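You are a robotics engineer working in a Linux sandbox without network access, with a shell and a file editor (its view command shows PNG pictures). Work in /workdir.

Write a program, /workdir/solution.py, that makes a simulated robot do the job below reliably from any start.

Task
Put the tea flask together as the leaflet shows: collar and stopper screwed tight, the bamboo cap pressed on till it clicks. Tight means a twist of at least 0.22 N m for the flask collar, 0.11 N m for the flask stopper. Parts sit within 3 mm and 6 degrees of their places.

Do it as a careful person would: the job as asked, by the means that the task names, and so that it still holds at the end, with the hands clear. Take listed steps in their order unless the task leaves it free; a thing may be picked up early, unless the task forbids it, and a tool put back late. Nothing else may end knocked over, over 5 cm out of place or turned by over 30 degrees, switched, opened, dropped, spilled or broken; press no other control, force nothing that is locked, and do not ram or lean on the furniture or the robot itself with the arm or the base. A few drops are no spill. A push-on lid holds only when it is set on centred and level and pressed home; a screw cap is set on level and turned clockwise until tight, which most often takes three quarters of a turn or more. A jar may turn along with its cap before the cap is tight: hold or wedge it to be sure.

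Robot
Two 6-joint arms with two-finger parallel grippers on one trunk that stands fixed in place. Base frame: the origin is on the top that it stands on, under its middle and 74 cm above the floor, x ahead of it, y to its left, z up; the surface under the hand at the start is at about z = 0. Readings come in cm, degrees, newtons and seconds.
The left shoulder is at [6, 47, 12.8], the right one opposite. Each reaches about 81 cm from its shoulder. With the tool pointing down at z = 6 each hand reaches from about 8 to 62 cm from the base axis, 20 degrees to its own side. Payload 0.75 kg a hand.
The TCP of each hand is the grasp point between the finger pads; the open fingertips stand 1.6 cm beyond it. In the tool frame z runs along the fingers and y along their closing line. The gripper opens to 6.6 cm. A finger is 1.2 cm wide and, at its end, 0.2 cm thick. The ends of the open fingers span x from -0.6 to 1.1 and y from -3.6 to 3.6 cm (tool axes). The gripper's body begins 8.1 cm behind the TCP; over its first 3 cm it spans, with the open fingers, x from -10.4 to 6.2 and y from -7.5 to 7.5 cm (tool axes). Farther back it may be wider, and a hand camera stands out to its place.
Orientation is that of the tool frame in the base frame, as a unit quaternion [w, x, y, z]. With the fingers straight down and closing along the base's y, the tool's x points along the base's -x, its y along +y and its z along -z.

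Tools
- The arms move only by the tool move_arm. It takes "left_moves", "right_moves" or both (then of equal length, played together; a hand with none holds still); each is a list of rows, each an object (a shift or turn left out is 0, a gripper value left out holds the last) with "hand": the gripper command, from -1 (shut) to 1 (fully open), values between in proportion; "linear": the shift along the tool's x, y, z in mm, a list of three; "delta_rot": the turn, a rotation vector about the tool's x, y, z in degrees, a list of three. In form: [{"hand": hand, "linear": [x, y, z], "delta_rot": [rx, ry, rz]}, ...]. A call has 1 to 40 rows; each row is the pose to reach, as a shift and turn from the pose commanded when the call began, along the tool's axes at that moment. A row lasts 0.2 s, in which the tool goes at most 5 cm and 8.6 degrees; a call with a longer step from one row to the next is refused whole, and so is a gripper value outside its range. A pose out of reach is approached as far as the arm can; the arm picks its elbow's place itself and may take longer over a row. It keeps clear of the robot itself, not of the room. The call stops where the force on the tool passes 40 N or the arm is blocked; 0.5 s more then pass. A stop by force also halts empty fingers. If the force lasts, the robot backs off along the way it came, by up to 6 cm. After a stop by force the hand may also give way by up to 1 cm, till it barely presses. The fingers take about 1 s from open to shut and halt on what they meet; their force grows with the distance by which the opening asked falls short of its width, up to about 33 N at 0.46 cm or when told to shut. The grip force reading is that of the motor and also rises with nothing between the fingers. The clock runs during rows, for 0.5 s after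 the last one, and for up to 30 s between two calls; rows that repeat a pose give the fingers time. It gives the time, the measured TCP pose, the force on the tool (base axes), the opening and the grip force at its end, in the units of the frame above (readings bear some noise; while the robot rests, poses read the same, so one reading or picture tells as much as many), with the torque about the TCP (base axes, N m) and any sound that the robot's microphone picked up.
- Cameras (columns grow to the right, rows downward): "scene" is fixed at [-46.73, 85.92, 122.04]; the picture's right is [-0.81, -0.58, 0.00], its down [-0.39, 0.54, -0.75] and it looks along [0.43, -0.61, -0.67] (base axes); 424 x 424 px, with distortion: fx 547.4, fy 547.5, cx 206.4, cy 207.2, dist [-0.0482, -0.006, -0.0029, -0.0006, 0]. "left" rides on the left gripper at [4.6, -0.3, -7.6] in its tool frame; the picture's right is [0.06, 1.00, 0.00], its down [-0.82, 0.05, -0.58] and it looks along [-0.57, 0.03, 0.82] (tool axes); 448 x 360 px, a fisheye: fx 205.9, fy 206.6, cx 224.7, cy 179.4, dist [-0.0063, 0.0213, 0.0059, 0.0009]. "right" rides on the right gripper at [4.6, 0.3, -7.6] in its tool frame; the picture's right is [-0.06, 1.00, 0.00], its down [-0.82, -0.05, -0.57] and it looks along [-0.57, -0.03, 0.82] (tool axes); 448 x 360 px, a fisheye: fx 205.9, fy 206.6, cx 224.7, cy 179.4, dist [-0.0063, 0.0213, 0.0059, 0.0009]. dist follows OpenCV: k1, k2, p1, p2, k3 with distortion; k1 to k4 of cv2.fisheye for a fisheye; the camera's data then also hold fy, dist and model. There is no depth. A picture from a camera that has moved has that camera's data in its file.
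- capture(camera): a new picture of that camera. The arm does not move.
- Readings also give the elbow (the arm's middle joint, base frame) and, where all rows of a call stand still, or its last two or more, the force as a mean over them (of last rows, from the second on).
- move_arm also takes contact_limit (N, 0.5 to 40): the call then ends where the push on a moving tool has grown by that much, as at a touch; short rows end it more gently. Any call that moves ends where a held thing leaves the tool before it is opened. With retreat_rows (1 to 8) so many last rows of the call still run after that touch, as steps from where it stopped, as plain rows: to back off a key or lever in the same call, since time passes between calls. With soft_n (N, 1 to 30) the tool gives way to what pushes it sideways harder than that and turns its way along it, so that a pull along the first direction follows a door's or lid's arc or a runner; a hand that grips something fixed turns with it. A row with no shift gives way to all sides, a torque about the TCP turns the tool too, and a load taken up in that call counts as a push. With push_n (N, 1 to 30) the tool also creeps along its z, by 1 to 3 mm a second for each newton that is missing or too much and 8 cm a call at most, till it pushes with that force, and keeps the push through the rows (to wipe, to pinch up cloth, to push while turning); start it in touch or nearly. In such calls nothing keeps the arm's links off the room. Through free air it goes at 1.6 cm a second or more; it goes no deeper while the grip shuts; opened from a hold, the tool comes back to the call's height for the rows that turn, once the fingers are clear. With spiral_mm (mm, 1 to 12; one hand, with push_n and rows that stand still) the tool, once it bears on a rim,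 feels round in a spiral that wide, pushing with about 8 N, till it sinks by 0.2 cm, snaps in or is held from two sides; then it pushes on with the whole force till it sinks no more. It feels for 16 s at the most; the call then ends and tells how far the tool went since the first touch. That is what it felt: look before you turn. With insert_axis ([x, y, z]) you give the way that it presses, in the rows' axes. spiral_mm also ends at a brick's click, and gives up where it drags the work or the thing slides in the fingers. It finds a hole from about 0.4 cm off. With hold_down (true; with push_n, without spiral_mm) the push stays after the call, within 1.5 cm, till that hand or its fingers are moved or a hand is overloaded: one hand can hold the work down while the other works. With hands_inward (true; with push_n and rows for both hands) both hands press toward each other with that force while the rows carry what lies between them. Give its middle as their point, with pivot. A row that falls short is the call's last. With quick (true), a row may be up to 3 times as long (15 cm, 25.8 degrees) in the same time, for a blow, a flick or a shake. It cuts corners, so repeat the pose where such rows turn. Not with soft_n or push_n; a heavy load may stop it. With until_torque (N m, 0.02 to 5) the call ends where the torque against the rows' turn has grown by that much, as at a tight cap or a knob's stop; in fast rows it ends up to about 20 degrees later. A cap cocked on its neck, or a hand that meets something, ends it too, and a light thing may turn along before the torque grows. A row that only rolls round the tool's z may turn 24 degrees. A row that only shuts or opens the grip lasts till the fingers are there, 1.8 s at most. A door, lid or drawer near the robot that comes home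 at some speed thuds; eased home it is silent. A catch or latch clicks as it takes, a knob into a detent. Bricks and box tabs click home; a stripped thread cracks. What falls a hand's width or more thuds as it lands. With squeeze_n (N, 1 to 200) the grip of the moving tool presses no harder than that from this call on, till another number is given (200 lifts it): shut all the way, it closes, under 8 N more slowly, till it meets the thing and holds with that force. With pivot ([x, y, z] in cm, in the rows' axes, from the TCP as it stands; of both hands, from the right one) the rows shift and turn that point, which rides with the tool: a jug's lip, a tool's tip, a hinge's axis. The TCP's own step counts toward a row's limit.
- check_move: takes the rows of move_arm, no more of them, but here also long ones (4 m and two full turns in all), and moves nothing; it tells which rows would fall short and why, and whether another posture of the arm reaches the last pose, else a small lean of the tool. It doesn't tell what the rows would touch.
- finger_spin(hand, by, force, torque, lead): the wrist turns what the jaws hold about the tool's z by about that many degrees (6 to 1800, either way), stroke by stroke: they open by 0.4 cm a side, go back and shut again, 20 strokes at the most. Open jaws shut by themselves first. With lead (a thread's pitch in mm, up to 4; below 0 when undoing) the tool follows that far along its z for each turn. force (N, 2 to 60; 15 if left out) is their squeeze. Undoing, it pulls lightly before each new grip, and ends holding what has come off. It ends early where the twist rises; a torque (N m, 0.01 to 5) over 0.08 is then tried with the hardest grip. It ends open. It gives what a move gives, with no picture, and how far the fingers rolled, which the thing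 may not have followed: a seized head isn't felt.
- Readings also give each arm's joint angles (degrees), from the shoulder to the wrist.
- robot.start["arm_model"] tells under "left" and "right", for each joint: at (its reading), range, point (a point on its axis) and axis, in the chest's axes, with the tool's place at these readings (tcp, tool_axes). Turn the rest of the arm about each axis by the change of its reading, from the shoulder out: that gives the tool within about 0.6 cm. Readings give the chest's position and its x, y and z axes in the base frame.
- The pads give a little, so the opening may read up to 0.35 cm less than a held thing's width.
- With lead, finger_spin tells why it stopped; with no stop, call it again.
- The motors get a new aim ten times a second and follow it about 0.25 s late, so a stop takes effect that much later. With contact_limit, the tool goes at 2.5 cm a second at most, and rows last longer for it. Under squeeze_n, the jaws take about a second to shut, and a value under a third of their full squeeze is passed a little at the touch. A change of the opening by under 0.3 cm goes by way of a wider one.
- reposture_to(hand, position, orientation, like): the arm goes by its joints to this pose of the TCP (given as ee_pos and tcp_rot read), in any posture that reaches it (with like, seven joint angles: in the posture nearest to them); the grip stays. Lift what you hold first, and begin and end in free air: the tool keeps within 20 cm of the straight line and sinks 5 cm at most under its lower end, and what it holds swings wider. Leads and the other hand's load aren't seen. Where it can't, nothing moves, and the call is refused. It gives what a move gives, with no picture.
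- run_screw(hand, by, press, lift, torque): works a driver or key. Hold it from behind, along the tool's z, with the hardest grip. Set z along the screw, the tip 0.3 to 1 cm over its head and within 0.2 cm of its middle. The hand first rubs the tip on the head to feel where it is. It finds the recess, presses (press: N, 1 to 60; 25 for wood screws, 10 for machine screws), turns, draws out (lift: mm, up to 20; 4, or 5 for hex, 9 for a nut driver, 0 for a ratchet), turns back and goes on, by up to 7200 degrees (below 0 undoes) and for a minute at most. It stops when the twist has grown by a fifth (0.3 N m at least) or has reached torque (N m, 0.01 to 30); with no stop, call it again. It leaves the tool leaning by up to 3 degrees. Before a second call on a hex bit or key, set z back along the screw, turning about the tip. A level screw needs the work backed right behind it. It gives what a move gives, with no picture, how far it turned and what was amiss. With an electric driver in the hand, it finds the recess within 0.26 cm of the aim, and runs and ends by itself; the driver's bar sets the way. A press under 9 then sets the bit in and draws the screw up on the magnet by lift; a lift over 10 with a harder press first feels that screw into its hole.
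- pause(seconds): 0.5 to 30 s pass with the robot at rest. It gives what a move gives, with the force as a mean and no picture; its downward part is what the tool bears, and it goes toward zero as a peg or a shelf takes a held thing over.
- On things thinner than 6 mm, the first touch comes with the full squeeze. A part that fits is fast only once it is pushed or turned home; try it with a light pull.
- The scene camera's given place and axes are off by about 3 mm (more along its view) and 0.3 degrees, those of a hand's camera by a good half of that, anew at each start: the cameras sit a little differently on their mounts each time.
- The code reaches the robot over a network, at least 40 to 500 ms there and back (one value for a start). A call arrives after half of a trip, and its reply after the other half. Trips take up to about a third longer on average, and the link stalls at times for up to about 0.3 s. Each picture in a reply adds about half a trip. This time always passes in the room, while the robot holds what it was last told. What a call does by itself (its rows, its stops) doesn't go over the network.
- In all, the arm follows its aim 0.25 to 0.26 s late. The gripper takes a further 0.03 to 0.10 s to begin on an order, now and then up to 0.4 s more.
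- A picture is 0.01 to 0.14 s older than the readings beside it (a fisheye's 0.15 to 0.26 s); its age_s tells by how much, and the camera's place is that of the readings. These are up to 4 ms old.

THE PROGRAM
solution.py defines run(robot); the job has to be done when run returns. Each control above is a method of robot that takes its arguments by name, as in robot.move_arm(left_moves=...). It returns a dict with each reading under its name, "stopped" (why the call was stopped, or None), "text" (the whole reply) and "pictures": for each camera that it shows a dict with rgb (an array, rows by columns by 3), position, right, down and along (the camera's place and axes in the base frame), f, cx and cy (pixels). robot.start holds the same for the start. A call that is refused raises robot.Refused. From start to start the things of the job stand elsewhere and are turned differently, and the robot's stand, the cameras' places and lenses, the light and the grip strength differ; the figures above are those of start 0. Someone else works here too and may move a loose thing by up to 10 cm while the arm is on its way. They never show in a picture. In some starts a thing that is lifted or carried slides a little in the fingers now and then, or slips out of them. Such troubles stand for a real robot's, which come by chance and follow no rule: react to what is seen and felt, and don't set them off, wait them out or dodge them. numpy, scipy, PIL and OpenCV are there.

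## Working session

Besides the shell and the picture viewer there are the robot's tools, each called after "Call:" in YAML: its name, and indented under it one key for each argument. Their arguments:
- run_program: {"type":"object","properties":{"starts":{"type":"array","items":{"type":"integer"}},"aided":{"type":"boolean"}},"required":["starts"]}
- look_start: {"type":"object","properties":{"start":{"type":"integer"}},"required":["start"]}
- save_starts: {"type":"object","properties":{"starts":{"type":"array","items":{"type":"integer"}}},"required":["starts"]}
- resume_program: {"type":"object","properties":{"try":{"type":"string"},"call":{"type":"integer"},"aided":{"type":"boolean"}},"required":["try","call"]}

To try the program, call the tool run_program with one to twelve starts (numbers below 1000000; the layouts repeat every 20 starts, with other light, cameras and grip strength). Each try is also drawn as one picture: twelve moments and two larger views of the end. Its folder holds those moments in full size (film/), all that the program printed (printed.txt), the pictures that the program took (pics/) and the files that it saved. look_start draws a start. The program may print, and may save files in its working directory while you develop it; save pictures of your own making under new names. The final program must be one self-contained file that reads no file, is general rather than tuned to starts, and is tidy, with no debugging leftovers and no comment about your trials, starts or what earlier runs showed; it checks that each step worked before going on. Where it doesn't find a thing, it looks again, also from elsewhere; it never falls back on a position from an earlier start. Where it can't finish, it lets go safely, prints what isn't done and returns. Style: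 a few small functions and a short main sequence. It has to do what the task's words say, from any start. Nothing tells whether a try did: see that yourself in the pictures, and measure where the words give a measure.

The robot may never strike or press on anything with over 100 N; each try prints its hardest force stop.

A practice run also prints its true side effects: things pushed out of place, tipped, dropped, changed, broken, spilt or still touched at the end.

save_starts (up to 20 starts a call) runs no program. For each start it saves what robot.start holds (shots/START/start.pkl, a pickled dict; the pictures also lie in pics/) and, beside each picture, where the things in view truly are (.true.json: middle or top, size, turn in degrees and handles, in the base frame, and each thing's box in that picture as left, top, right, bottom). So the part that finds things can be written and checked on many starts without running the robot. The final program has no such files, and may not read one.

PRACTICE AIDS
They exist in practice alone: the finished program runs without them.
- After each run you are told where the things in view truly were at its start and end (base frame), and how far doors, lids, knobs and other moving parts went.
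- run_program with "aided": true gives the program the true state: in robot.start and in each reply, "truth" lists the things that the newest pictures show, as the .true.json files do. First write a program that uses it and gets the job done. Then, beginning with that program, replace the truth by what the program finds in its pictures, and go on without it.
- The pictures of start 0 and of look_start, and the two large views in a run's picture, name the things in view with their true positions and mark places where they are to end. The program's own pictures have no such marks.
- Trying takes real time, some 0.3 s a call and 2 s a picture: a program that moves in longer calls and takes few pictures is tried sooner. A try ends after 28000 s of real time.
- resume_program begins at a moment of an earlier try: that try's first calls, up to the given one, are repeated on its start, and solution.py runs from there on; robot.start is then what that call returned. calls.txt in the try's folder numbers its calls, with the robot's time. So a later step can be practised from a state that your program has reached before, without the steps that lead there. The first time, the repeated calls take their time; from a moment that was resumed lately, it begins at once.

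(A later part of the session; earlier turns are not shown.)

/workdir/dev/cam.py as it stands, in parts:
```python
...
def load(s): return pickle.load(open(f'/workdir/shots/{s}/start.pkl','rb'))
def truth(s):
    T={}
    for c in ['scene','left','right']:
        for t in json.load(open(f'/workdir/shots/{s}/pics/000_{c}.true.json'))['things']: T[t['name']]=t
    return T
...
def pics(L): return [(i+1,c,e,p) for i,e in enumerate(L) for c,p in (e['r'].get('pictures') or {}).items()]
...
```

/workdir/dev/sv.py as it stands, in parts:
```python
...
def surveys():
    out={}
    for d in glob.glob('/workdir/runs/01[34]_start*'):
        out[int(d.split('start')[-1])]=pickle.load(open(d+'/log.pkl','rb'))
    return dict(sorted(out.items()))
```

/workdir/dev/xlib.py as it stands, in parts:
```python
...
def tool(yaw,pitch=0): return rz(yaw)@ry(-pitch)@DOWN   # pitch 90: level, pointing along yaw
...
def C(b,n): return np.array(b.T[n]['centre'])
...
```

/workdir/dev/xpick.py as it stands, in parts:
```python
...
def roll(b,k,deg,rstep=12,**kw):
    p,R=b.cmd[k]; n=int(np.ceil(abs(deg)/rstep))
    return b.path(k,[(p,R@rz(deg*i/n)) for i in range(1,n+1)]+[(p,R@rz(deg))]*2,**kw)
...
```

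View /tmp/a.png

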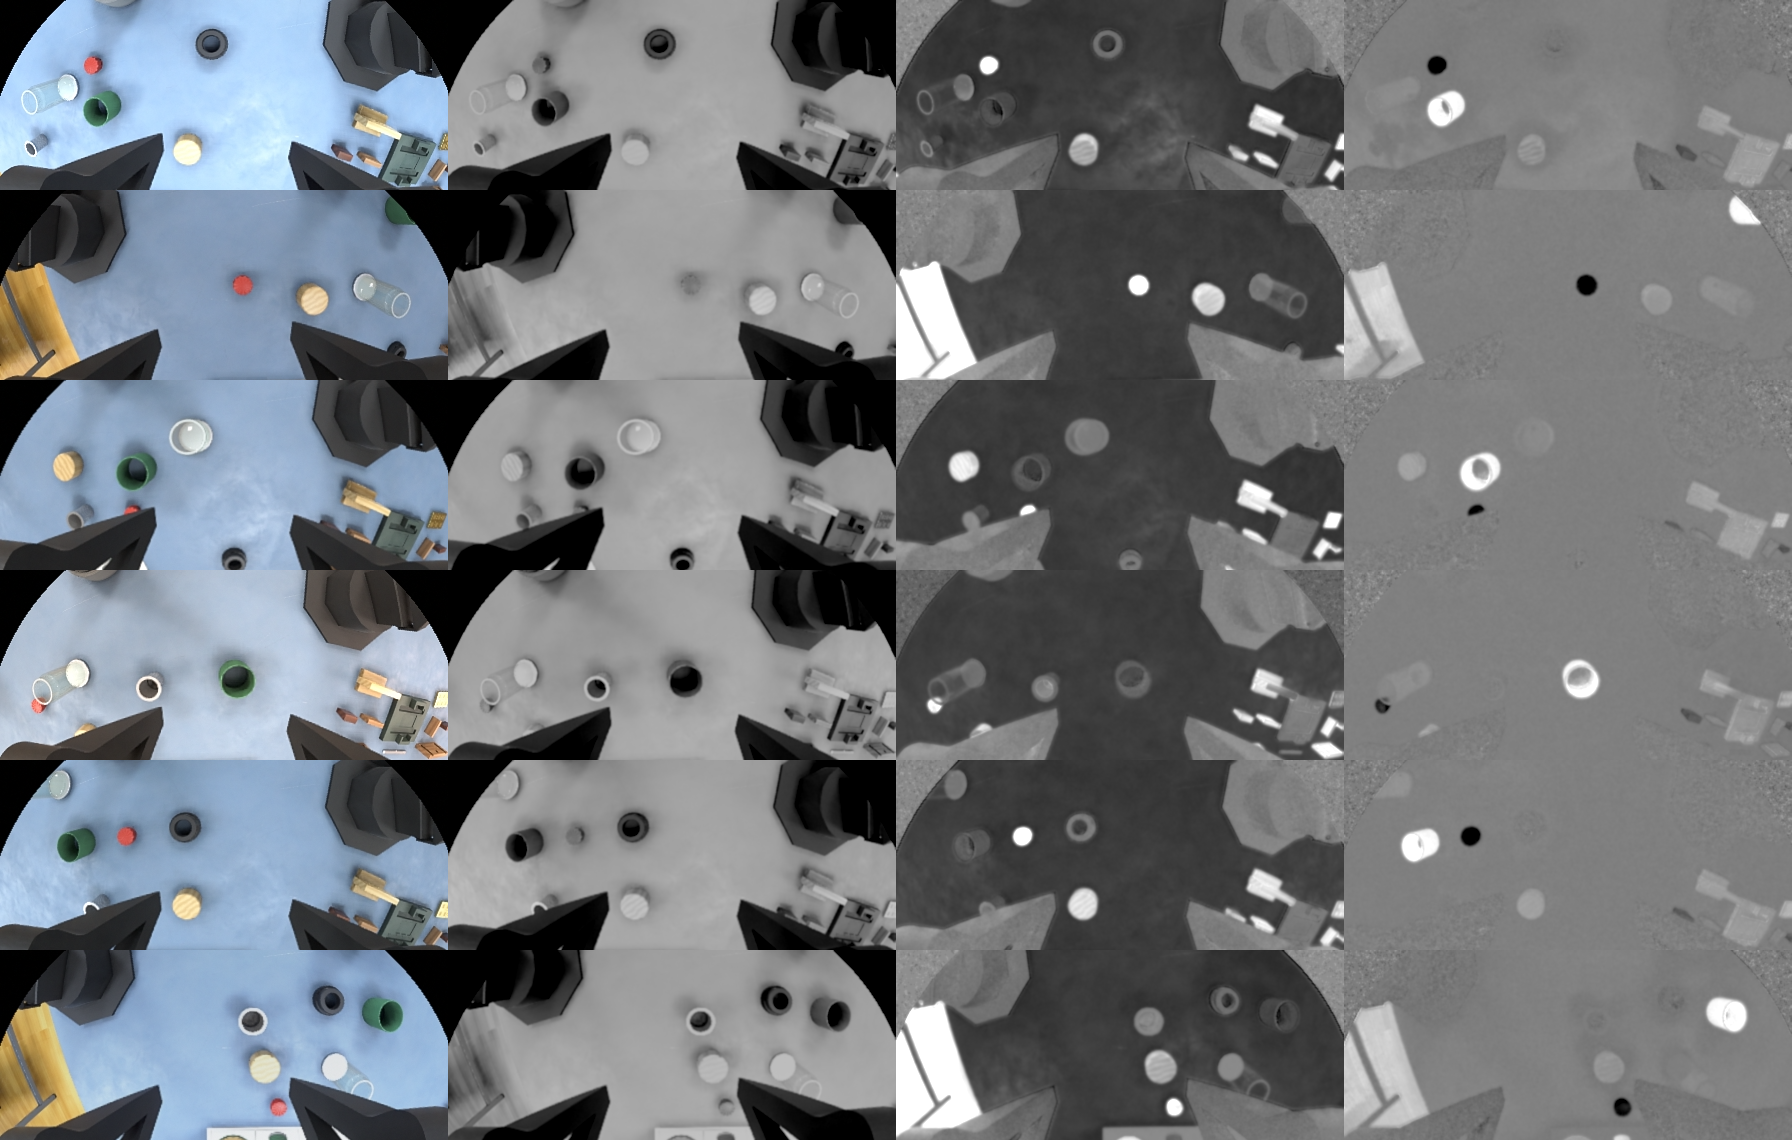

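```bash
mkdir -p /workdir/src; cd /workdir/src; cat > a_base.py <<'E'
"""Puts the tea flask together: sleeve, basket, collar, stopper and cap, in the leaflet's order.

Lengths are in cm and angles in degrees; poses are 4 x 4 matrices in the base frame. The motors
misread the hands by some degrees, so every picture refines the arms' calibration together with
the parts' poses, and all goals are given as true poses.
"""
from collections import namedtuple

import cv2
import numpy as np
from numpy.linalg import inv, norm
from scipy import ndimage
from scipy.spatial.transform import Rotation

# tubes: (inner radius, outer radius, bottom, top); hull: radius and height of the lower and upper
# outline; contrast: RGB weights that make the part brighter than the table; grip: height of the
# TCP over the part's bottom; width: opening when gripped; home: its bottom's height on the flask.
Part = namedtuple('Part', 'tubes hull contrast grip width home')
PARTS = {
    'flask': Part([(0, 2.89, .7, .85), (1.87, 2.22, 11.8, 11.92)], (2.9, .7, 2.9, .9),
                  (1, 0, 0), 10., 5.1, 0.),
    'sleeve': Part([(2.75, 2.93, .04, 5.46)], (2.95, 0, 2.95, 5.5),
                   (0, 0, -1), 4.8, 5.75, 1.),
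    'basket': Part([(1.67, 1.8, 0, 5.1), (1.67, 2.25, 5.1, 5.18)], (2.25, 5.2, 2.25, 5.2),
                   (1, 0, 0), 5.2, 3.9, 6.8),
    'collar': Part([(2.3, 2.72, .16, 1.65), (1.4, 2.33, 1.65, 2.9)], (2.72, .2, 2.5, 2.4),
                   (-.33, -.33, -.33), 2.3, 5.35, 10.85),
    'stopper': Part([(0, 1.35, 0, 1.), (0, 1.69, 1., 2.25)], (1.6, .7, 1.69, 2.2),
                    (0, -.5, -.5), 2.8, 3.2, 12.7),
    'cap': Part([(0, 2.74, .24, 3.29)], (2.74, .2, 2.74, 3.3),
                (1, 0, -1), 2.5, 5.4, 12.5),
}
SHOULDER = {'left': np.array([6., 47., 12.8]), 'right': np.array([6., -47., 12.8])}


class Trouble(Exception):
    """A step did not work out and has to be tried anew."""


# ---------------------------------------------------------------- geometry

def pose(shift=(0, 0, 0), turn=(0, 0, 0)):
    result = np.eye(4)
    result[:3, :3] = cv2.Rodrigues(np.radians(np.array(turn, float)))[0]
    result[:3, 3] = shift
    return result


def turn_of(matrix):
    return np.degrees(Rotation.from_matrix(matrix[:3, :3]).as_rotvec())


def apply(matrix, points):
    return points @ matrix[:3, :3].T + matrix[:3, 3]


def ramp(value, zero, one):
    return np.clip((value - zero) / (one - zero), 0, 1)


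def grid(xs, ys):
    return np.stack(np.meshgrid(xs, ys, indexing='ij'), -1)


def height(name):
    return PARTS[name].tubes[-1][3]


def radius(name):
    return max(tube[1] for tube in PARTS[name].tubes)


def joint_axes(model, angles):
    """Direction of, and a point on, each joint's axis at these joint angles."""
    chain, axes = np.eye(4), []
    for axis, point, at, angle in zip(model['axis'], model['point'], model['at'], angles):
        if any(axis):
            axis, point = np.array(axis), np.array(point) + [0, 0, SHOULDER['left'][2]]
            axes.append((chain[:3, :3] @ axis, apply(chain, point)))
            chain = chain @ swing(axis, point, angle - at)
    return axes


def swing(axis, point, angle):
    result = pose(turn=axis * angle)
    result[:3, 3] = point - result[:3, :3] @ point
    return result


def slack(axes, offsets):
    """What takes a hand from where it is read to where it is, given the joints' offsets."""
    return np.linalg.multi_dot([swing(*axis, offset) for axis, offset in zip(axes, offsets)])

E
cat > b_see.py <<'E'

# ---------------------------------------------------------------- pictures

class View:
    """A hand camera's picture, with the arm's readings and a likeness map for each colour."""

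    def __init__(self, arm, picture):
        self.side, self.axes, self.lens = arm.side, arm.axes, picture
        self.camera = np.eye(4)
        self.camera[:3] = np.array([picture[k] for k in ('right', 'down', 'along', 'position')]).T
        self.rgb = cv2.GaussianBlur(picture['rgb'].astype(np.float32), (0, 0), .7)
        self.open = self.unmasked(inv(self.camera) @ arm.read, arm.width / 2)
        red, green, blue = np.moveaxis(np.log(self.rgb + 12), -1, 0)
        light, warm, lush = (red + green + blue) / 3, red - blue, green - (red + blue) / 2
        bluish = self.open & (light > 4.3) & (abs(lush) < .1)
        bluish &= warm <= np.percentile(warm[bluish], 50)
        light, warm, lush = (c - np.median(c[bluish]) for c in (light, warm, lush))
        plain = ramp(abs(lush), .13, .08)
        self.light, self.warm = light, warm
        self.like = {
            'table': ramp(warm, .17, .1) * ramp(abs(lush), .07, .04) * ramp(light, -1., -.7),
            'flask': ramp(warm, .08, .16) * ramp(warm, .5, .4) * ramp(light, -.3, -.15) * plain,
            'sleeve': ramp(lush, .1, .2),
            'basket': ramp(warm, .06, .14) * ramp(warm, .55, .45) * ramp(light, -.8, -.6) * plain,
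            'collar': ramp(light, -.55, -.75) * plain,
            'stopper': ramp(lush, -.1, -.2) * ramp(warm, .45, .7),
            'cap': ramp(warm, .3, .45) * ramp(light, -.6, -.35) * ramp(lush, -.06, -.02),
            'hollow': ramp(light, -.15, -.4),
        }

    def project(self, points):
        """Pixels of points that are given in the camera's frame."""
        lens, off_axis = self.lens, np.hypot(points[..., 0], points[..., 1]) + 1e-9
        angle = np.arctan2(off_axis, points[..., 2])
        bent = angle * np.polyval([*lens['dist'][3::-1], 1], angle * angle) / off_axis
        return points[..., :2] * bent[..., None] * (lens['f'], lens['fy']) + (lens['cx'], lens['cy'])

    def unmasked(self, tool, gap):
        """The pixels that lie within the lens's circle and clear of the fingers."""
        mask = np.zeros(self.rgb.shape[:2], np.uint8)
        cv2.circle(mask, (int(self.lens['cx']), int(self.lens['cy'])), 222, 1, -1)
        for sign in (1, -1):
            finger = np.array([(-3, -.2, -6), (-1.6, -.2, -2), (-.6, -.2, 1.6), (1.3, -.2, 1.8),
                               (1.9, 1.5, -2), (2.6, 4, -5), (2.6, 9, -7), (-3, 9, -8)])
            finger = (finger + (0, gap, 0)) * (1, sign, 1)
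            cv2.fillPoly(mask, [self.project(apply(tool, finger)).astype(np.int32)], 0)
        mask[:3] = mask[290:] = 0
        return mask > 0

    def sample(self, image, pixels):
        """The image's values at these pixels; NaN where the picture shows nothing."""
        pixels = pixels.astype(np.float32)
        image = np.where(self.open, image, np.nan).astype(np.float32)
        return cv2.remap(image, pixels[..., 0], pixels[..., 1], cv2.INTER_LINEAR, borderValue=np.nan)


def match_scores(view, camera, name, places, lift):
    """How well the part, upright at each of the places, explains the picture; how much table is round it."""
    low_r, low_z, top_r, top_z = PARTS[name].hull
    angles = np.radians(np.arange(0, 360, 15))
    spokes = np.c_[np.cos(angles), np.sin(angles)]
    near = (camera[:2, 3] - places) @ spokes.T > low_r
    hull_r, hull_z = np.where(near, low_r, top_r), np.where(near, low_z, top_z)

    def ring(image, r, z):
        points = np.empty(near.shape + (3,))
        points[..., :2] = places[:, None] + np.asarray(r)[..., None] * spokes
        points[..., 2] = z + lift
        return view.sample(image, view.project(apply(inv(camera), points)))

    def mean(values):
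        return np.nan_to_num(values, nan=.25).mean(1)

    like = view.like[name]
    inside, outside = ring(like, hull_r - .35, hull_z), ring(like, hull_r + .5, hull_z)
    score = mean(inside * (1 - outside))
    if name == 'flask':
        rim = ring(view.warm, 2.05, 11.9) - ring(view.warm, 3., 11.9)
        score = .6 * score * mean(ring(like, 1.2, top_z)) + .4 * mean(ramp(rim, .02, .08))
    elif name == 'basket':
        score = mean(inside * (1 - .6 * outside)) * mean(ring(view.like['hollow'], 1.1, top_z))
    elif name != 'sleeve':
        score *= mean(ring(like, top_r - .8, top_z))
    return score, mean(ring(view.like['table'], hull_r + 1., hull_z))


def search(view, camera, name, centre, span, lift=0.):
    """Score and place of the part's best match within span of centre."""
    for step in (.6, .2):
        steps = np.arange(-span, span + .01, step)
        places = grid(steps, steps).reshape(-1, 2) + centre
        score, table = match_scores(view, camera, name, places, lift)
        if not lift:
            score *= ramp(table, .1, .6)
        best = score > score.max() - .03
        best &= norm(places - places[score.argmax()], axis=1) < 1
        centre, span = places[best].mean(0), .8
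    return score.max(), centre


def hidden(points, eye, tubes, margin=.03):
    """Which points the tubes hide from the eye; all in the part's frame."""
    rays = eye - points
    rise = np.where(abs(rays[:, 2]) < 1e-9, 1e-9, rays[:, 2])
    closest = -(points * rays)[:, :2].sum(1) / ((rays[:, :2] ** 2).sum(1) + 1e-12)
    result = np.zeros(len(points), bool)
    for inner, outer, bottom, top in tubes:
        ends = (np.array([[bottom + margin], [top - margin]]) - points[:, 2]) / rise
        enter, leave = np.clip(np.sort(ends, 0), 0, 1)
        at_enter, at_leave, least = (norm((points + t[:, None] * rays)[:, :2], axis=1)
                                     for t in (enter, leave, np.clip(closest, enter, leave)))
        result |= (leave > enter) & (least < outer - margin) & (np.maximum(at_enter, at_leave) > inner + margin)
    return result


def outline(name, eye):
    """Points of the part's outline as seen from the eye, and the outward direction at each."""
    angles = np.radians(np.arange(0, 360, 7.5))
    spokes = np.c_[np.cos(angles), np.sin(angles), 0 * angles]
    tubes, up = PARTS[name].tubes, np.array([0., 0., 1.])
    if name in ('flask', 'basket'):
        inner, outer, _, top = tubes[1]
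        rings = [(outer, top, 1), (inner, top, -1)] + [(tubes[0][1], tubes[0][3], 1)] * (name == 'flask')
        return (np.vstack([r * spokes + z * up for r, z, _ in rings]),
                np.vstack([np.cross(up, spokes) * sign for _, _, sign in rings]) * np.sign(eye[2] - top))
    points, tangents = [], []
    for _, outer, bottom, top in tubes:
        points += [outer * spokes + z * up for z in (bottom, top)]
        tangents += [np.cross(up, spokes)] * 2
        if norm(eye[:2]) > outer:
            for sign in (1, -1):
                angle = np.arctan2(eye[1], eye[0]) + sign * np.arccos(outer / norm(eye[:2]))
                levels = np.arange(bottom + .3, top - .2, .4)[:, None]
                points.append(outer * np.array([np.cos(angle), np.sin(angle), 0]) + levels * up)
                tangents.append(np.ones_like(levels) * up)
    points, tangents = np.vstack(points), np.vstack(tangents)
    rays = points - eye
    across = np.cross(rays, tangents)
    across *= .06 / (norm(across, axis=1, keepdims=True) + 1e-9)
    solid = [(0,) + tube[1:] for tube in tubes]
    one, other = (hidden(points + sign * across + 3 * rays, eye, solid, 0) for sign in (1, -1))
    return points[one != other], (tangents * np.where(one, -1, 1)[:, None])[one != other]


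def find_edges(view, name, to_camera, points, tangents, reach):
    """Looks across the outline for the part's edge: its pixels, their normals, and which were found."""
    pixels = view.project(apply(to_camera, points))
    along = view.project(apply(to_camera, points + .01 * tangents)) - pixels
    normals = along[:, ::-1] * (-1, 1) / (norm(along, axis=1, keepdims=True) + 1e-12)
    steps = np.arange(-reach - 1, reach + 1.01, .25)
    image = view.rgb @ np.float32(PARTS[name].contrast)
    values = view.sample(image, pixels[:, None] + steps[:, None] * normals[:, None])
    drop = np.nan_to_num(ndimage.gaussian_filter1d(values[:, :-4] - values[:, 4:], 1.5), nan=1e3)
    steps, middle = steps[3:-3], drop[:, 1:-1]
    peak = (middle > drop[:, :-2]) & (middle > drop[:, 2:]) & (middle > 3) & (middle < 500)
    best = np.argmax(peak * np.sqrt(abs(middle)) * np.exp(-.5 * (steps / reach) ** 2), 1)
    before, at, after = (drop[np.arange(len(best)), best + i] for i in range(3))
    offsets = steps[best] + .125 * np.clip((before - after) / (before - 2 * at + after - 1e-9), -1, 1)
    return pixels + offsets[:, None] * normals, normals, peak.any(1) & (drop.max(1) < 500)

E
cat > c_world.py <<'E'

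# ---------------------------------------------------------------- what is where

class World:
    """A Kalman filter over the arms' joint offsets, the cameras' mounts and the parts' poses."""
    STANDING = (3, 3, .02, .05, .05, 1e-3)
    PLAY = (.05, .05, .05, .12, .12, .12)

    def __init__(self, arms):
        self.arms, self.frames = arms, {}
        names = ['play', *arms, *(side + ' mount' for side in arms), *PARTS]
        self.slot = {name: slice(6 * i, 6 * i + 6) for i, name in enumerate(names)}
        self.state, self.cover = np.zeros(6 * len(names)), np.eye(6 * len(names))
        for side in arms:
            self.reset(side, [2.] * 6)
            self.reset(side + ' mount', [.18] * 6)

    def reset(self, name, spread):
        slot = self.slot[name]
        self.state[slot] = self.cover[slot] = self.cover[:, slot] = 0
        self.cover[slot, slot] = np.diag(np.square(spread))

    def loosen(self, name, spread):
        self.cover[self.slot[name], self.slot[name]] += np.diag(np.square(spread))

    def put(self, name, carrier, where, spread):
        """Notes a part's pose on its carrier: the table, the flask, or a hand."""
        self.frames[name] = carrier, where
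        self.reset(name, spread)

    def stand(self, name, place):
        self.put(name, 'table', pose([*place[:2], 0]), self.STANDING)

    def on(self, carrier):
        return [name for name, frame in self.frames.items() if frame[0] == carrier]

    def nudge(self, name, state):
        return pose(*state[self.slot[name]].reshape(2, 3))

    def locate(self, name, state=None):
        """True pose of a part or of a hand's tool."""
        state = self.state if state is None else state
        if name in self.arms:
            return slack(self.arms[name].axes, state[self.slot[name]]) @ self.arms[name].read
        if name == 'table':
            return np.eye(4)
        carrier, where = self.frames[name]
        return self.locate(carrier, state) @ where @ self.nudge(name, state)

    def place(self, name):
        return self.locate(name)[:2, 3]

    def camera(self, view, state=None):
        state = self.state if state is None else state
        return (slack(view.axes, state[self.slot[view.side]]) @ view.camera
                @ self.nudge(view.side + ' mount', state) @ self.nudge('play', state))

    def solve(self, view, marks, prior, tolerance):
        """One robust Gauss-Newton step towards the marks; returns the state's covariance after it."""
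        def misses(state):
            to_camera = inv(self.camera(view, state))
            return np.concatenate([
                ((view.project(apply(to_camera @ self.locate(name, state), points)) - pixels) * normals).sum(1) / blur
                for name, points, pixels, normals, blur in marks])
        miss = misses(self.state)
        slope = np.array([misses(self.state + step) - miss for step in 1e-3 * np.eye(len(prior))]) * 1e3
        weighted = slope / (1 + (miss / tolerance) ** 2)
        cover = inv(inv(self.cover) + weighted @ slope.T)
        self.state = prior + cover @ weighted @ (slope.T @ (self.state - prior) - miss)
        return cover

    def edge_marks(self, view, names, reach):
        camera, marks = self.camera(view), []
        for name in names:
            where = self.locate(name)
            points, tangents = outline(name, apply(inv(where), camera[:3, 3]))
            seen = np.ones(len(points), bool)
            for other in self.frames.keys() - {name, 'flask'}:
                into = inv(self.locate(other))
                seen &= ~hidden(apply(into @ where, points), apply(into, camera[:3, 3]), PARTS[other].tubes, -.08)
            if seen.sum() > 8:
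                points, tangents, to_camera = points[seen], tangents[seen], inv(camera) @ where
                scale = view.lens['f'] / norm(apply(to_camera, points), axis=1).mean()
                pixels, normals, found = find_edges(view, name, to_camera, points, tangents, 1 + reach * scale)
                if found.sum() > 8:
                    marks.append((name, points[found], pixels[found], normals[found], .5 + .04 * scale))
        return marks

    def refine(self, view, names, sightings=()):
        """Takes a picture in: roughly by where parts were sighted, then by the named parts' edges."""
        self.reset('play', self.PLAY)
        self.loosen(view.side, [.04] * 6)
        prior, cover, marks = self.state.copy(), self.cover, []
        for name, place in sightings:
            middle = np.array([[0, 0, PARTS[name].hull[3] / 2]] * 2)
            seen = apply(self.locate(name), middle) + [*(place - self.place(name)), 0]
            marks.append((name, middle, view.project(apply(inv(self.camera(view)), seen)), np.eye(2), 1.5))
        for tolerance in (30, 5, 2) if marks else ():
            self.solve(view, marks, prior, tolerance)
        for reach in (.4, .3, .2, .12, .12):
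            marks = self.edge_marks(view, names, reach)
            if marks:
                cover = self.solve(view, marks, prior, 5 * reach)
        self.cover = cover
        return {mark[0]: len(mark[1]) for mark in marks}

E
cat > ../dev/t1.py <<'E'
import sys,time; from sv import *
exec(''.join(open('/workdir/src/'+f).read() for f in('a_base.py','b_see.py','c_world.py')))
np.set_printoptions(precision=2,suppress=True,linewidth=170)
FULL={'sleeve':'grip sleeve','cap':'bamboo flask cap','collar':'flask collar','stopper':'flask stopper','basket':'leaf basket','flask':'glass flask'}
class A: pass
def mkarm(side,model,st):
    a=A(); a.side=side; a.axes=joint_axes(model[side],st[side+'_joint angles']); a.read=pose(st[side+'_ee_pos']); a.read[:3,:3]=Rotation.from_quat(np.roll(st[side+'_tcp_rot'],-1)).as_matrix(); a.width=st[side+'_gripper_width']; return a
def views(L,model=None):
    model=model or L[0]['r']['arm_model']
    return [View(mkarm(c,model,e['state']),p) for i,c,e,p in pics(L) if c!='scene' and e['name']!='start']
if __name__=='__main__':
  S=surveys(); rows={n:[] for n in PARTS}
  for s,L in S.items():
    T=truth(s%20); V=views(L); t=time.time()
    for n in PARTS:
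        c=np.array(T[FULL[n]]['centre'][:2]); r=[search(v,v.camera,n,np.array([24.,0]),40) for v in V]
        print(s,'%-8s'%n,' '.join('%.2f%s'%(a,' ' if norm(b-c)<6 else '!') for a,b in r),end=' | ' if n not in('basket','cap') else '\n')
  print(time.time()-t)
E
cd ../dev; python t1.py
```

```text
0 flask    0.86  0.91  0.83  0.68  0.94  0.68  | 0 sleeve   0.91  1.00  0.70  0.18! 0.68  0.23  | 0 basket   0.98  0.40  0.98  0.96  1.00  0.96 
0 collar   0.27  0.20! 0.34  0.43  0.48  0.67  | 0 stopper  0.91  1.00  0.93  0.98  1.00  1.00  | 0 cap      0.46  1.00  0.61  0.42! 0.97  0.89 
1 flask    0.92  0.84  0.86  0.40! 0.83  0.89  | 1 sleeve   0.82  0.98  0.84  0.81  0.99  0.71  | 1 basket   0.62  0.97  0.83  0.88  0.32! 1.00 
1 collar   0.54  0.24  0.44  0.53  0.50  0.11! | 1 stopper  0.97  0.99  0.38  0.06! 0.84  0.06! | 1 cap      0.77  0.38  0.23  1.00  0.89  0.89 
2 flask    0.55  0.85  0.75  0.68  0.86  0.74  | 2 sleeve   0.58  0.24! 0.58  0.46  0.25! 0.24! | 2 basket   0.90! 0.22! 0.99! 0.84  0.92  0.94 
2 collar   0.38  0.21! 0.24  0.21  0.76  0.41  | 2 stopper  0.95  1.00  0.94  0.96  1.00  1.00  | 2 cap      0.79  1.00  0.86  0.79  1.00  0.99 
4 flask    0.73  0.74  0.83  0.90  0.90  0.40  | 4 sleeve   0.99  0.90  0.98  0.71  0.93  0.88  | 4 basket   0.96! 0.18! 0.95! 0.90  0.97  0.97 
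4 collar   0.28  0.20! 0.24  0.16  0.55  0.19! | 4 stopper  0.07  0.06! 1.00  1.00  1.00  1.00  | 4 cap      0.79  1.00  0.85  0.63  1.00  0.61 
5 flask    0.59  0.81  0.57  0.34! 0.78  0.71  | 5 sleeve   0.61  0.49  0.65  0.48  0.23! 0.25! | 5 basket   1.00  0.88! 1.00  0.95  0.85  0.54!
5 collar   0.37  0.75  0.94  0.99  0.78  0.49  | 5 stopper  1.00  0.34  1.00  1.00  0.88  0.91  | 5 cap      0.99  0.71  0.91  0.38  0.43  0.09!
6 flask    0.61! 0.82  0.57  0.48! 0.72  0.78  | 6 sleeve   0.96  0.72  0.98  0.98  0.66  0.25! | 6 basket   0.87  0.96  0.99! 0.55! 0.83  0.90!
6 collar   0.40  0.39  0.25  0.84  0.30  0.42  | 6 stopper  0.07  0.28  0.95  1.00  0.98  1.00  | 6 cap      0.12! 0.46  0.56  1.00  0.73  0.89 
7 flask    0.37! 0.81  0.68  0.54  0.40! 0.65  | 7 sleeve   0.92  0.97  0.98  0.96  0.91  0.92  | 7 basket   0.95! 0.96  0.83! 1.00! 1.00  1.00 
7 collar   0.29  0.20! 0.29  0.33  0.45  0.16  | 7 stopper  0.20  0.06! 0.97  0.99  1.00  1.00  | 7 cap      0.11  0.56  1.00  0.99  0.90  0.80 
8 flask    0.69  0.73  0.78  0.68  0.76  0.40! | 8 sleeve   0.96  0.75  0.86  0.97  0.88  0.94  | 8 basket   0.70  0.89  1.00  0.97  0.90  0.95!
8 collar   0.20! 0.20! 0.22  0.38  0.31  0.56  | 8 stopper  0.59  0.99  0.92  0.95  1.00  1.00  | 8 cap      0.06! 0.13  0.08! 0.95  0.46  0.99 
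9 flask    0.40! 0.40  0.40! 0.40! 0.88  0.79  | 9 sleeve   0.84  0.99  0.88  0.52  0.99  0.69  | 9 basket   0.54! 0.94! 0.94  0.95  0.98  0.97 
9 collar   0.72  0.65  0.92  0.97  0.88  0.42  | 9 stopper  1.00  1.00  1.00  0.06! 1.00  0.30  | 9 cap      0.93  0.38  1.00  1.00  0.99  0.99 
10 flask    0.48! 0.73  0.87  0.87  0.76  0.80  | 10 sleeve   0.97  0.99  0.96  0.72  0.72  0.23! | 10 basket   0.98  1.00  0.99  0.79  1.00  0.97 
10 collar   0.58  0.60  0.54  0.15! 0.21  0.10! | 10 stopper  0.06! 0.67  0.74  0.95  0.99  1.00  | 10 cap      0.26  0.84  0.49  0.62  1.00  1.00 
5.685176610946655
```

```bash
cd /workdir/dev; cat > t2.py <<'E'
from t1 import *
S=surveys(); out={}
for s,L in S.items():
    T=truth(s%20); V=views(L); W=World({'left':None,'right':None}); t=time.time()
    for n in PARTS: W.put(n,'table',pose([*T[FULL[n]]['centre'][:2],0]),(.03,.03,.02,.05,.05,1e-3))
    for v in V:
        sg=[(n,p) for n in PARTS for sc,p in [search(v,W.camera(v),n,W.place(n),5)] if sc>(.3 if n=='collar' else .5)]
        got=W.refine(v,[n for n,_ in sg],sg); out.setdefault(s,[]).append(W.camera(v))
        if s in(0,7): print(s,v.side,got,W.state[W.slot['play']])
    print(s,W.state[6:12],W.state[12:18],W.state[18:30],'%.1f'%(time.time()-t))
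pickle.dump(out,open('/tmp/cams.pkl','wb'))
st={}
for s,L in S.items():
    T=truth(s%20)
    for v,cam in zip(views(L),out[s]):
        for n,rings in dict(collar=[(0.6,2.9),(1.85,2.9),(2.5,1.65),(3.3,1)],basket=[(.8,5.2),(1.95,5.2),(2.8,5.2)],flask=[(1.5,.9),(2.5,.9),(3.4,.9),(2.05,11.9)],cap=[(1,3.3),(2.3,3.3)]).items():
            c=np.array(T[FULL[n]]['centre'][:2]); a=np.radians(np.arange(0,360,15))
            for r,z in rings:
                px=v.project(apply(inv(cam),np.c_[c[0]+r*np.cos(a),c[1]+r*np.sin(a),0*a+z]))[None]
                l,w=v.sample(v.light,px),v.sample(v.warm,px)
                if np.isfinite(l).all(): st.setdefault((n,r,z),[]).append((np.median(l),np.median(w)))
for k,x in st.items(): x=np.array(x); print(k,len(x),'L',np.percentile(x[:,0],[0,10,50,90,100]),'w',np.percentile(x[:,1],[0,10,50,90,100]))
E
python t2.py
```

```text
0 left {'flask': 140, 'sleeve': 72, 'basket': 73, 'stopper': 66} [-0.   -0.01 -0.   -0.01  0.   -0.01]
0 right {'flask': 141, 'sleeve': 74, 'stopper': 61, 'cap': 69} [-0.    0.    0.   -0.   -0.   -0.01]
0 left {'flask': 138, 'sleeve': 43, 'basket': 80, 'collar': 62, 'stopper': 64, 'cap': 47} [-0.   -0.02  0.02  0.04  0.02 -0.02]
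0 left {'flask': 80, 'basket': 72, 'collar': 62, 'stopper': 66} [-0.02  0.01  0.01 -0.03 -0.1   0.  ]
0 right {'flask': 143, 'sleeve': 42, 'basket': 96, 'collar': 53, 'stopper': 50, 'cap': 65} [ 0.01  0.01 -0.02 -0.05  0.06  0.02]
0 right {'flask': 75, 'basket': 96, 'collar': 64, 'stopper': 57, 'cap': 64} [-0.01 -0.01  0.    0.01 -0.07 -0.01]
0 [ 1.06 -0.46  0.3  -0.65 -1.45  2.83] [-0.7   0.25  0.26 -0.72  0.83 -1.83] [-0.03 -0.12 -0.01  0.03 -0.1  -0.1   0.16  0.08  0.02 -0.23 -0.02 -0.04] 1.2
1 [ 0.58  0.34 -1.22  0.4  -0.22  1.32] [ 0.48  0.21  0.24 -1.57 -0.37  1.42] [-0.   -0.1  -0.14 -0.04 -0.01 -0.02  0.03  0.   -0.01 -0.02  0.05  0.05] 1.2
2 [-2.12  0.66 -1.21  0.21  4.04 -6.32] [-0.05 -0.79  1.57  0.22 -1.55  2.72] [ 0.15  0.05 -0.24 -0.13 -0.05  0.01  0.13 -0.03  0.06 -0.25 -0.02 -0.  ] 1.2
4 [-0.38  0.91 -0.48 -0.3   1.54  1.98] [-0.82 -0.95  1.44  2.07 -1.53 -1.4 ] [ 0.15  0.36  0.14 -0.19  0.01 -0.03  0.2   0.02  0.12 -0.19  0.06  0.01] 1.2
5 [-2.53  0.66 -0.98  3.09  3.62 -4.6 ] [ 0.01 -1.48  1.65  2.7  -3.32 -1.98] [ 0.12  0.06 -0.12  0.02  0.06  0.08 -0.16 -0.03  0.13 -0.17  0.07  0.05] 1.2
6 [ 0.97  0.91 -0.21 -5.01  1.44 -2.36] [ 1.72 -0.85  1.44 -1.18 -3.18  0.87] [-0.06 -0.04 -0.07 -0.14 -0.    0.03  0.09 -0.23 -0.06 -0.09  0.13  0.1 ] 1.2
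7 left {'sleeve': 77} [ 0.    0.   -0.01 -0.01  0.01  0.01]
7 right {'flask': 142, 'sleeve': 74, 'basket': 96, 'cap': 41} [-0. -0.  0.  0.  0.  0.]
7 left {'flask': 112, 'sleeve': 66, 'basket': 92, 'collar': 42, 'stopper': 62, 'cap': 65} [ 0.01 -0.01  0.02  0.   -0.02 -0.  ]
7 left {'flask': 60, 'sleeve': 75, 'basket': 86, 'collar': 58, 'stopper': 64, 'cap': 65} [ 0.03 -0.08  0.06 -0.01  0.07  0.03]
7 right {'sleeve': 77, 'basket': 96, 'collar': 67, 'stopper': 56, 'cap': 65} [ 0.01 -0.01  0.01 -0.01  0.02 -0.05]
7 right {'flask': 41, 'sleeve': 78, 'basket': 96, 'stopper': 56, 'cap': 65} [-0.03 -0.01  0.   -0.    0.01  0.04]
7 [-1.48  2.09 -3.39  1.    4.14 -2.23] [-0.29 -0.17  0.71 -0.14 -0.22  0.7 ] [ 0.21 -0.12 -0.26 -0.33  0.11  0.08 -0.07 -0.06  0.02 -0.08  0.06  0.06] 1.2
8 [-0.89  1.02 -1.33 -0.67  3.3  -2.15] [ 0.27  0.08  0.32 -1.02  0.1   0.92] [ 0.11 -0.16 -0.29 -0.05  0.01  0.02  0.15 -0.09 -0.05 -0.15  0.14  0.1 ] 1.2
9 [ 0.12  0.5  -0.75  0.41 -0.39  3.28] [ 0.29  0.49 -0.15 -1.58  0.18 -1.64] [ 0.12 -0.02 -0.05 -0.25 -0.14 -0.14  0.13  0.17  0.1  -0.08  0.04  0.  ] 1.2
10 [ 0.02  0.11 -0.53  1.24 -0.25  2.14] [ 0.63  0.38 -0.31 -3.    0.28  0.21] [ 0.12  0.05  0.05 -0.22  0.13  0.05  0.06  0.19  0.07 -0.1   0.08  0.05] 1.2
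('basket', 0.8, 5.2) 49 L [-1.02 -0.92 -0.8  -0.71 -0.64] w [0.1  0.18 0.28 0.33 0.37]
('basket', 1.95, 5.2) 46 L [-0.19 -0.13  0.1   0.29  0.4 ] w [0.19 0.22 0.26 0.28 0.3 ]
('basket', 2.8, 5.2) 39 L [-0.16 -0.14 -0.06  0.03  0.1 ] w [-0.02 -0.01  0.02  0.05  0.12]
('flask', 1.5, 0.9) 49 L [-0.14 -0.08  0.08  0.24  0.43] w [0.17 0.22 0.25 0.26 0.32]
('flask', 2.5, 0.9) 48 L [-0.15 -0.08  0.07  0.23  0.4 ] w [0.18 0.22 0.26 0.28 0.3 ]
('flask', 3.4, 0.9) 45 L [-0.19 -0.18 -0.15 -0.1  -0.04] w [-0.03  0.01  0.02  0.05  0.08]
('flask', 2.05, 11.9) 35 L [-0.18  0.1   0.16  0.22  0.25] w [0.12 0.15 0.19 0.22 0.25]
('cap', 1, 3.3) 52 L [0.09 0.13 0.17 0.23 0.28] w [0.16 0.42 0.68 0.72 0.74]
('cap', 2.3, 3.3) 47 L [0.08 0.13 0.17 0.22 0.24] w [0.23 0.42 0.64 0.68 0.69]
('collar', 0.6, 2.9) 42 L [-1.99 -1.82 -1.54 -0.91 -0.82] w [-0.07  0.    0.1   0.22  0.25]
('collar', 1.85, 2.9) 37 L [-1.01 -0.74 -0.59 -0.45 -0.22] w [0.17 0.2  0.24 0.26 0.26]
('collar', 2.5, 1.65) 37 L [-1.1  -1.03 -0.78 -0.54 -0.38] w [0.06 0.11 0.16 0.19 0.21]
('collar', 3.3, 1) 35 L [-0.55 -0.43 -0.23 -0.1  -0.07] w [-0.05 -0.01  0.01  0.03  0.06]
```

```bash
cd /workdir/src; python - <<'E'
s=open('b_see.py').read()
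s=s.replace("ramp(light, -.8, -.6) * plain","ramp(light, -.4, -.2) * plain")
s=s.replace("'collar': ramp(light, -.55, -.75) * plain","'collar': ramp(light, -.2, -.4) * ramp(warm + .1 * ramp(light, -.7, -1.), .04, .1) * plain")
s=s.replace("ramp(warm, .3, .45) * ramp(light, -.6, -.35)","ramp(warm, .3, .42) * ramp(light, -.6, -.35)")
s=s.replace("'hollow': ramp(light, -.15, -.4)","'hollow': ramp(light, -.25, -.55)")
open('b_see.py','w').write(s)
E
cd ../dev; cat > t3.py <<'E'
from t1 import *
S=surveys(); C=pickle.load(open('/tmp/cams.pkl','rb'))
good={n:[] for n in PARTS}; bad={n:[] for n in PARTS}; err={n:[] for n in PARTS}
for s,L in S.items():
    T=truth(s%20); V=views(L)
    for n in PARTS:
        c=np.array(T[FULL[n]]['centre'][:2]); g=[]
        for i,(v,cam) in enumerate(zip(V,C[s])):
            a,b=search(v,cam,n,c,1.2); g.append(a)
            if a>.5: err[n].append(norm(b-c))
            P=grid(np.arange(-5,55,.6),np.arange(-45,45,.6)).reshape(-1,2); sc,tb=match_scores(v,cam,n,P,0); sc*=ramp(tb,.1,.6); sc[norm(P-c,axis=1)<2]=0
            bad[n].append((round(float(sc.max()),2),s,i,P[sc.argmax()].round().tolist()))
        good[n].append(sorted(g)[::-1][:3])
for n in PARTS: print(n,'min of best3',np.min(good[n],0),'err',np.percentile(err[n],[50,90,100]),'false',sorted(bad[n])[::-1][:5])
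E
python t3.py
```

```text
flask min of best3 [0.82 0.74 0.4 ] err [0.1  0.2  0.36] false [(0.64, 6, 0, [27.0, 5.0]), (0.51, 1, 2, [34.0, 13.0]), (0.48, 10, 0, [30.0, -17.0]), (0.46, 8, 2, [37.0, -10.0]), (0.44, 10, 2, [29.0, -6.0])]
sleeve min of best3 [0.87 0.68 0.54] err [0.1  0.22 0.34] false [(0.25, 10, 5, [20.0, -6.0]), (0.25, 8, 2, [12.0, 4.0]), (0.25, 7, 5, [18.0, -5.0]), (0.25, 7, 3, [16.0, 35.0]), (0.25, 6, 3, [20.0, 8.0])]
basket min of best3 [0.96 0.95 0.87] err [0.09 0.2  0.27] false [(0.69, 4, 2, [41.0, 26.0]), (0.32, 4, 0, [40.0, 26.0]), (0.26, 7, 4, [37.0, 24.0]), (0.26, 5, 0, [3.0, 0.0]), (0.26, 0, 0, [29.0, 26.0])]
collar min of best3 [0.77 0.74 0.4 ] err [0.13 0.3  1.5 ] false [(0.5, 0, 0, [41.0, 26.0]), (0.37, 7, 0, [40.0, 26.0]), (0.3, 4, 3, [31.0, -8.0]), (0.3, 0, 3, [27.0, -8.0]), (0.3, 0, 2, [27.0, -8.0])]
stopper min of best3 [1.   0.99 0.84] err [0.09 0.14 0.15] false [(0.19, 7, 0, [32.0, -11.0]), (0.18, 8, 3, [28.0, -18.0]), (0.18, 0, 0, [32.0, -16.0]), (0.17, 8, 2, [27.0, -18.0]), (0.15, 5, 5, [32.0, 16.0])]
cap min of best3 [0.99 0.89 0.55] err [0.1  0.14 0.22] false [(0.48, 0, 4, [23.0, 32.0]), (0.44, 0, 0, [23.0, 30.0]), (0.39, 0, 3, [23.0, 30.0]), (0.37, 0, 5, [23.0, 32.0]), (0.21, 1, 5, [33.0, 11.0])]
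```

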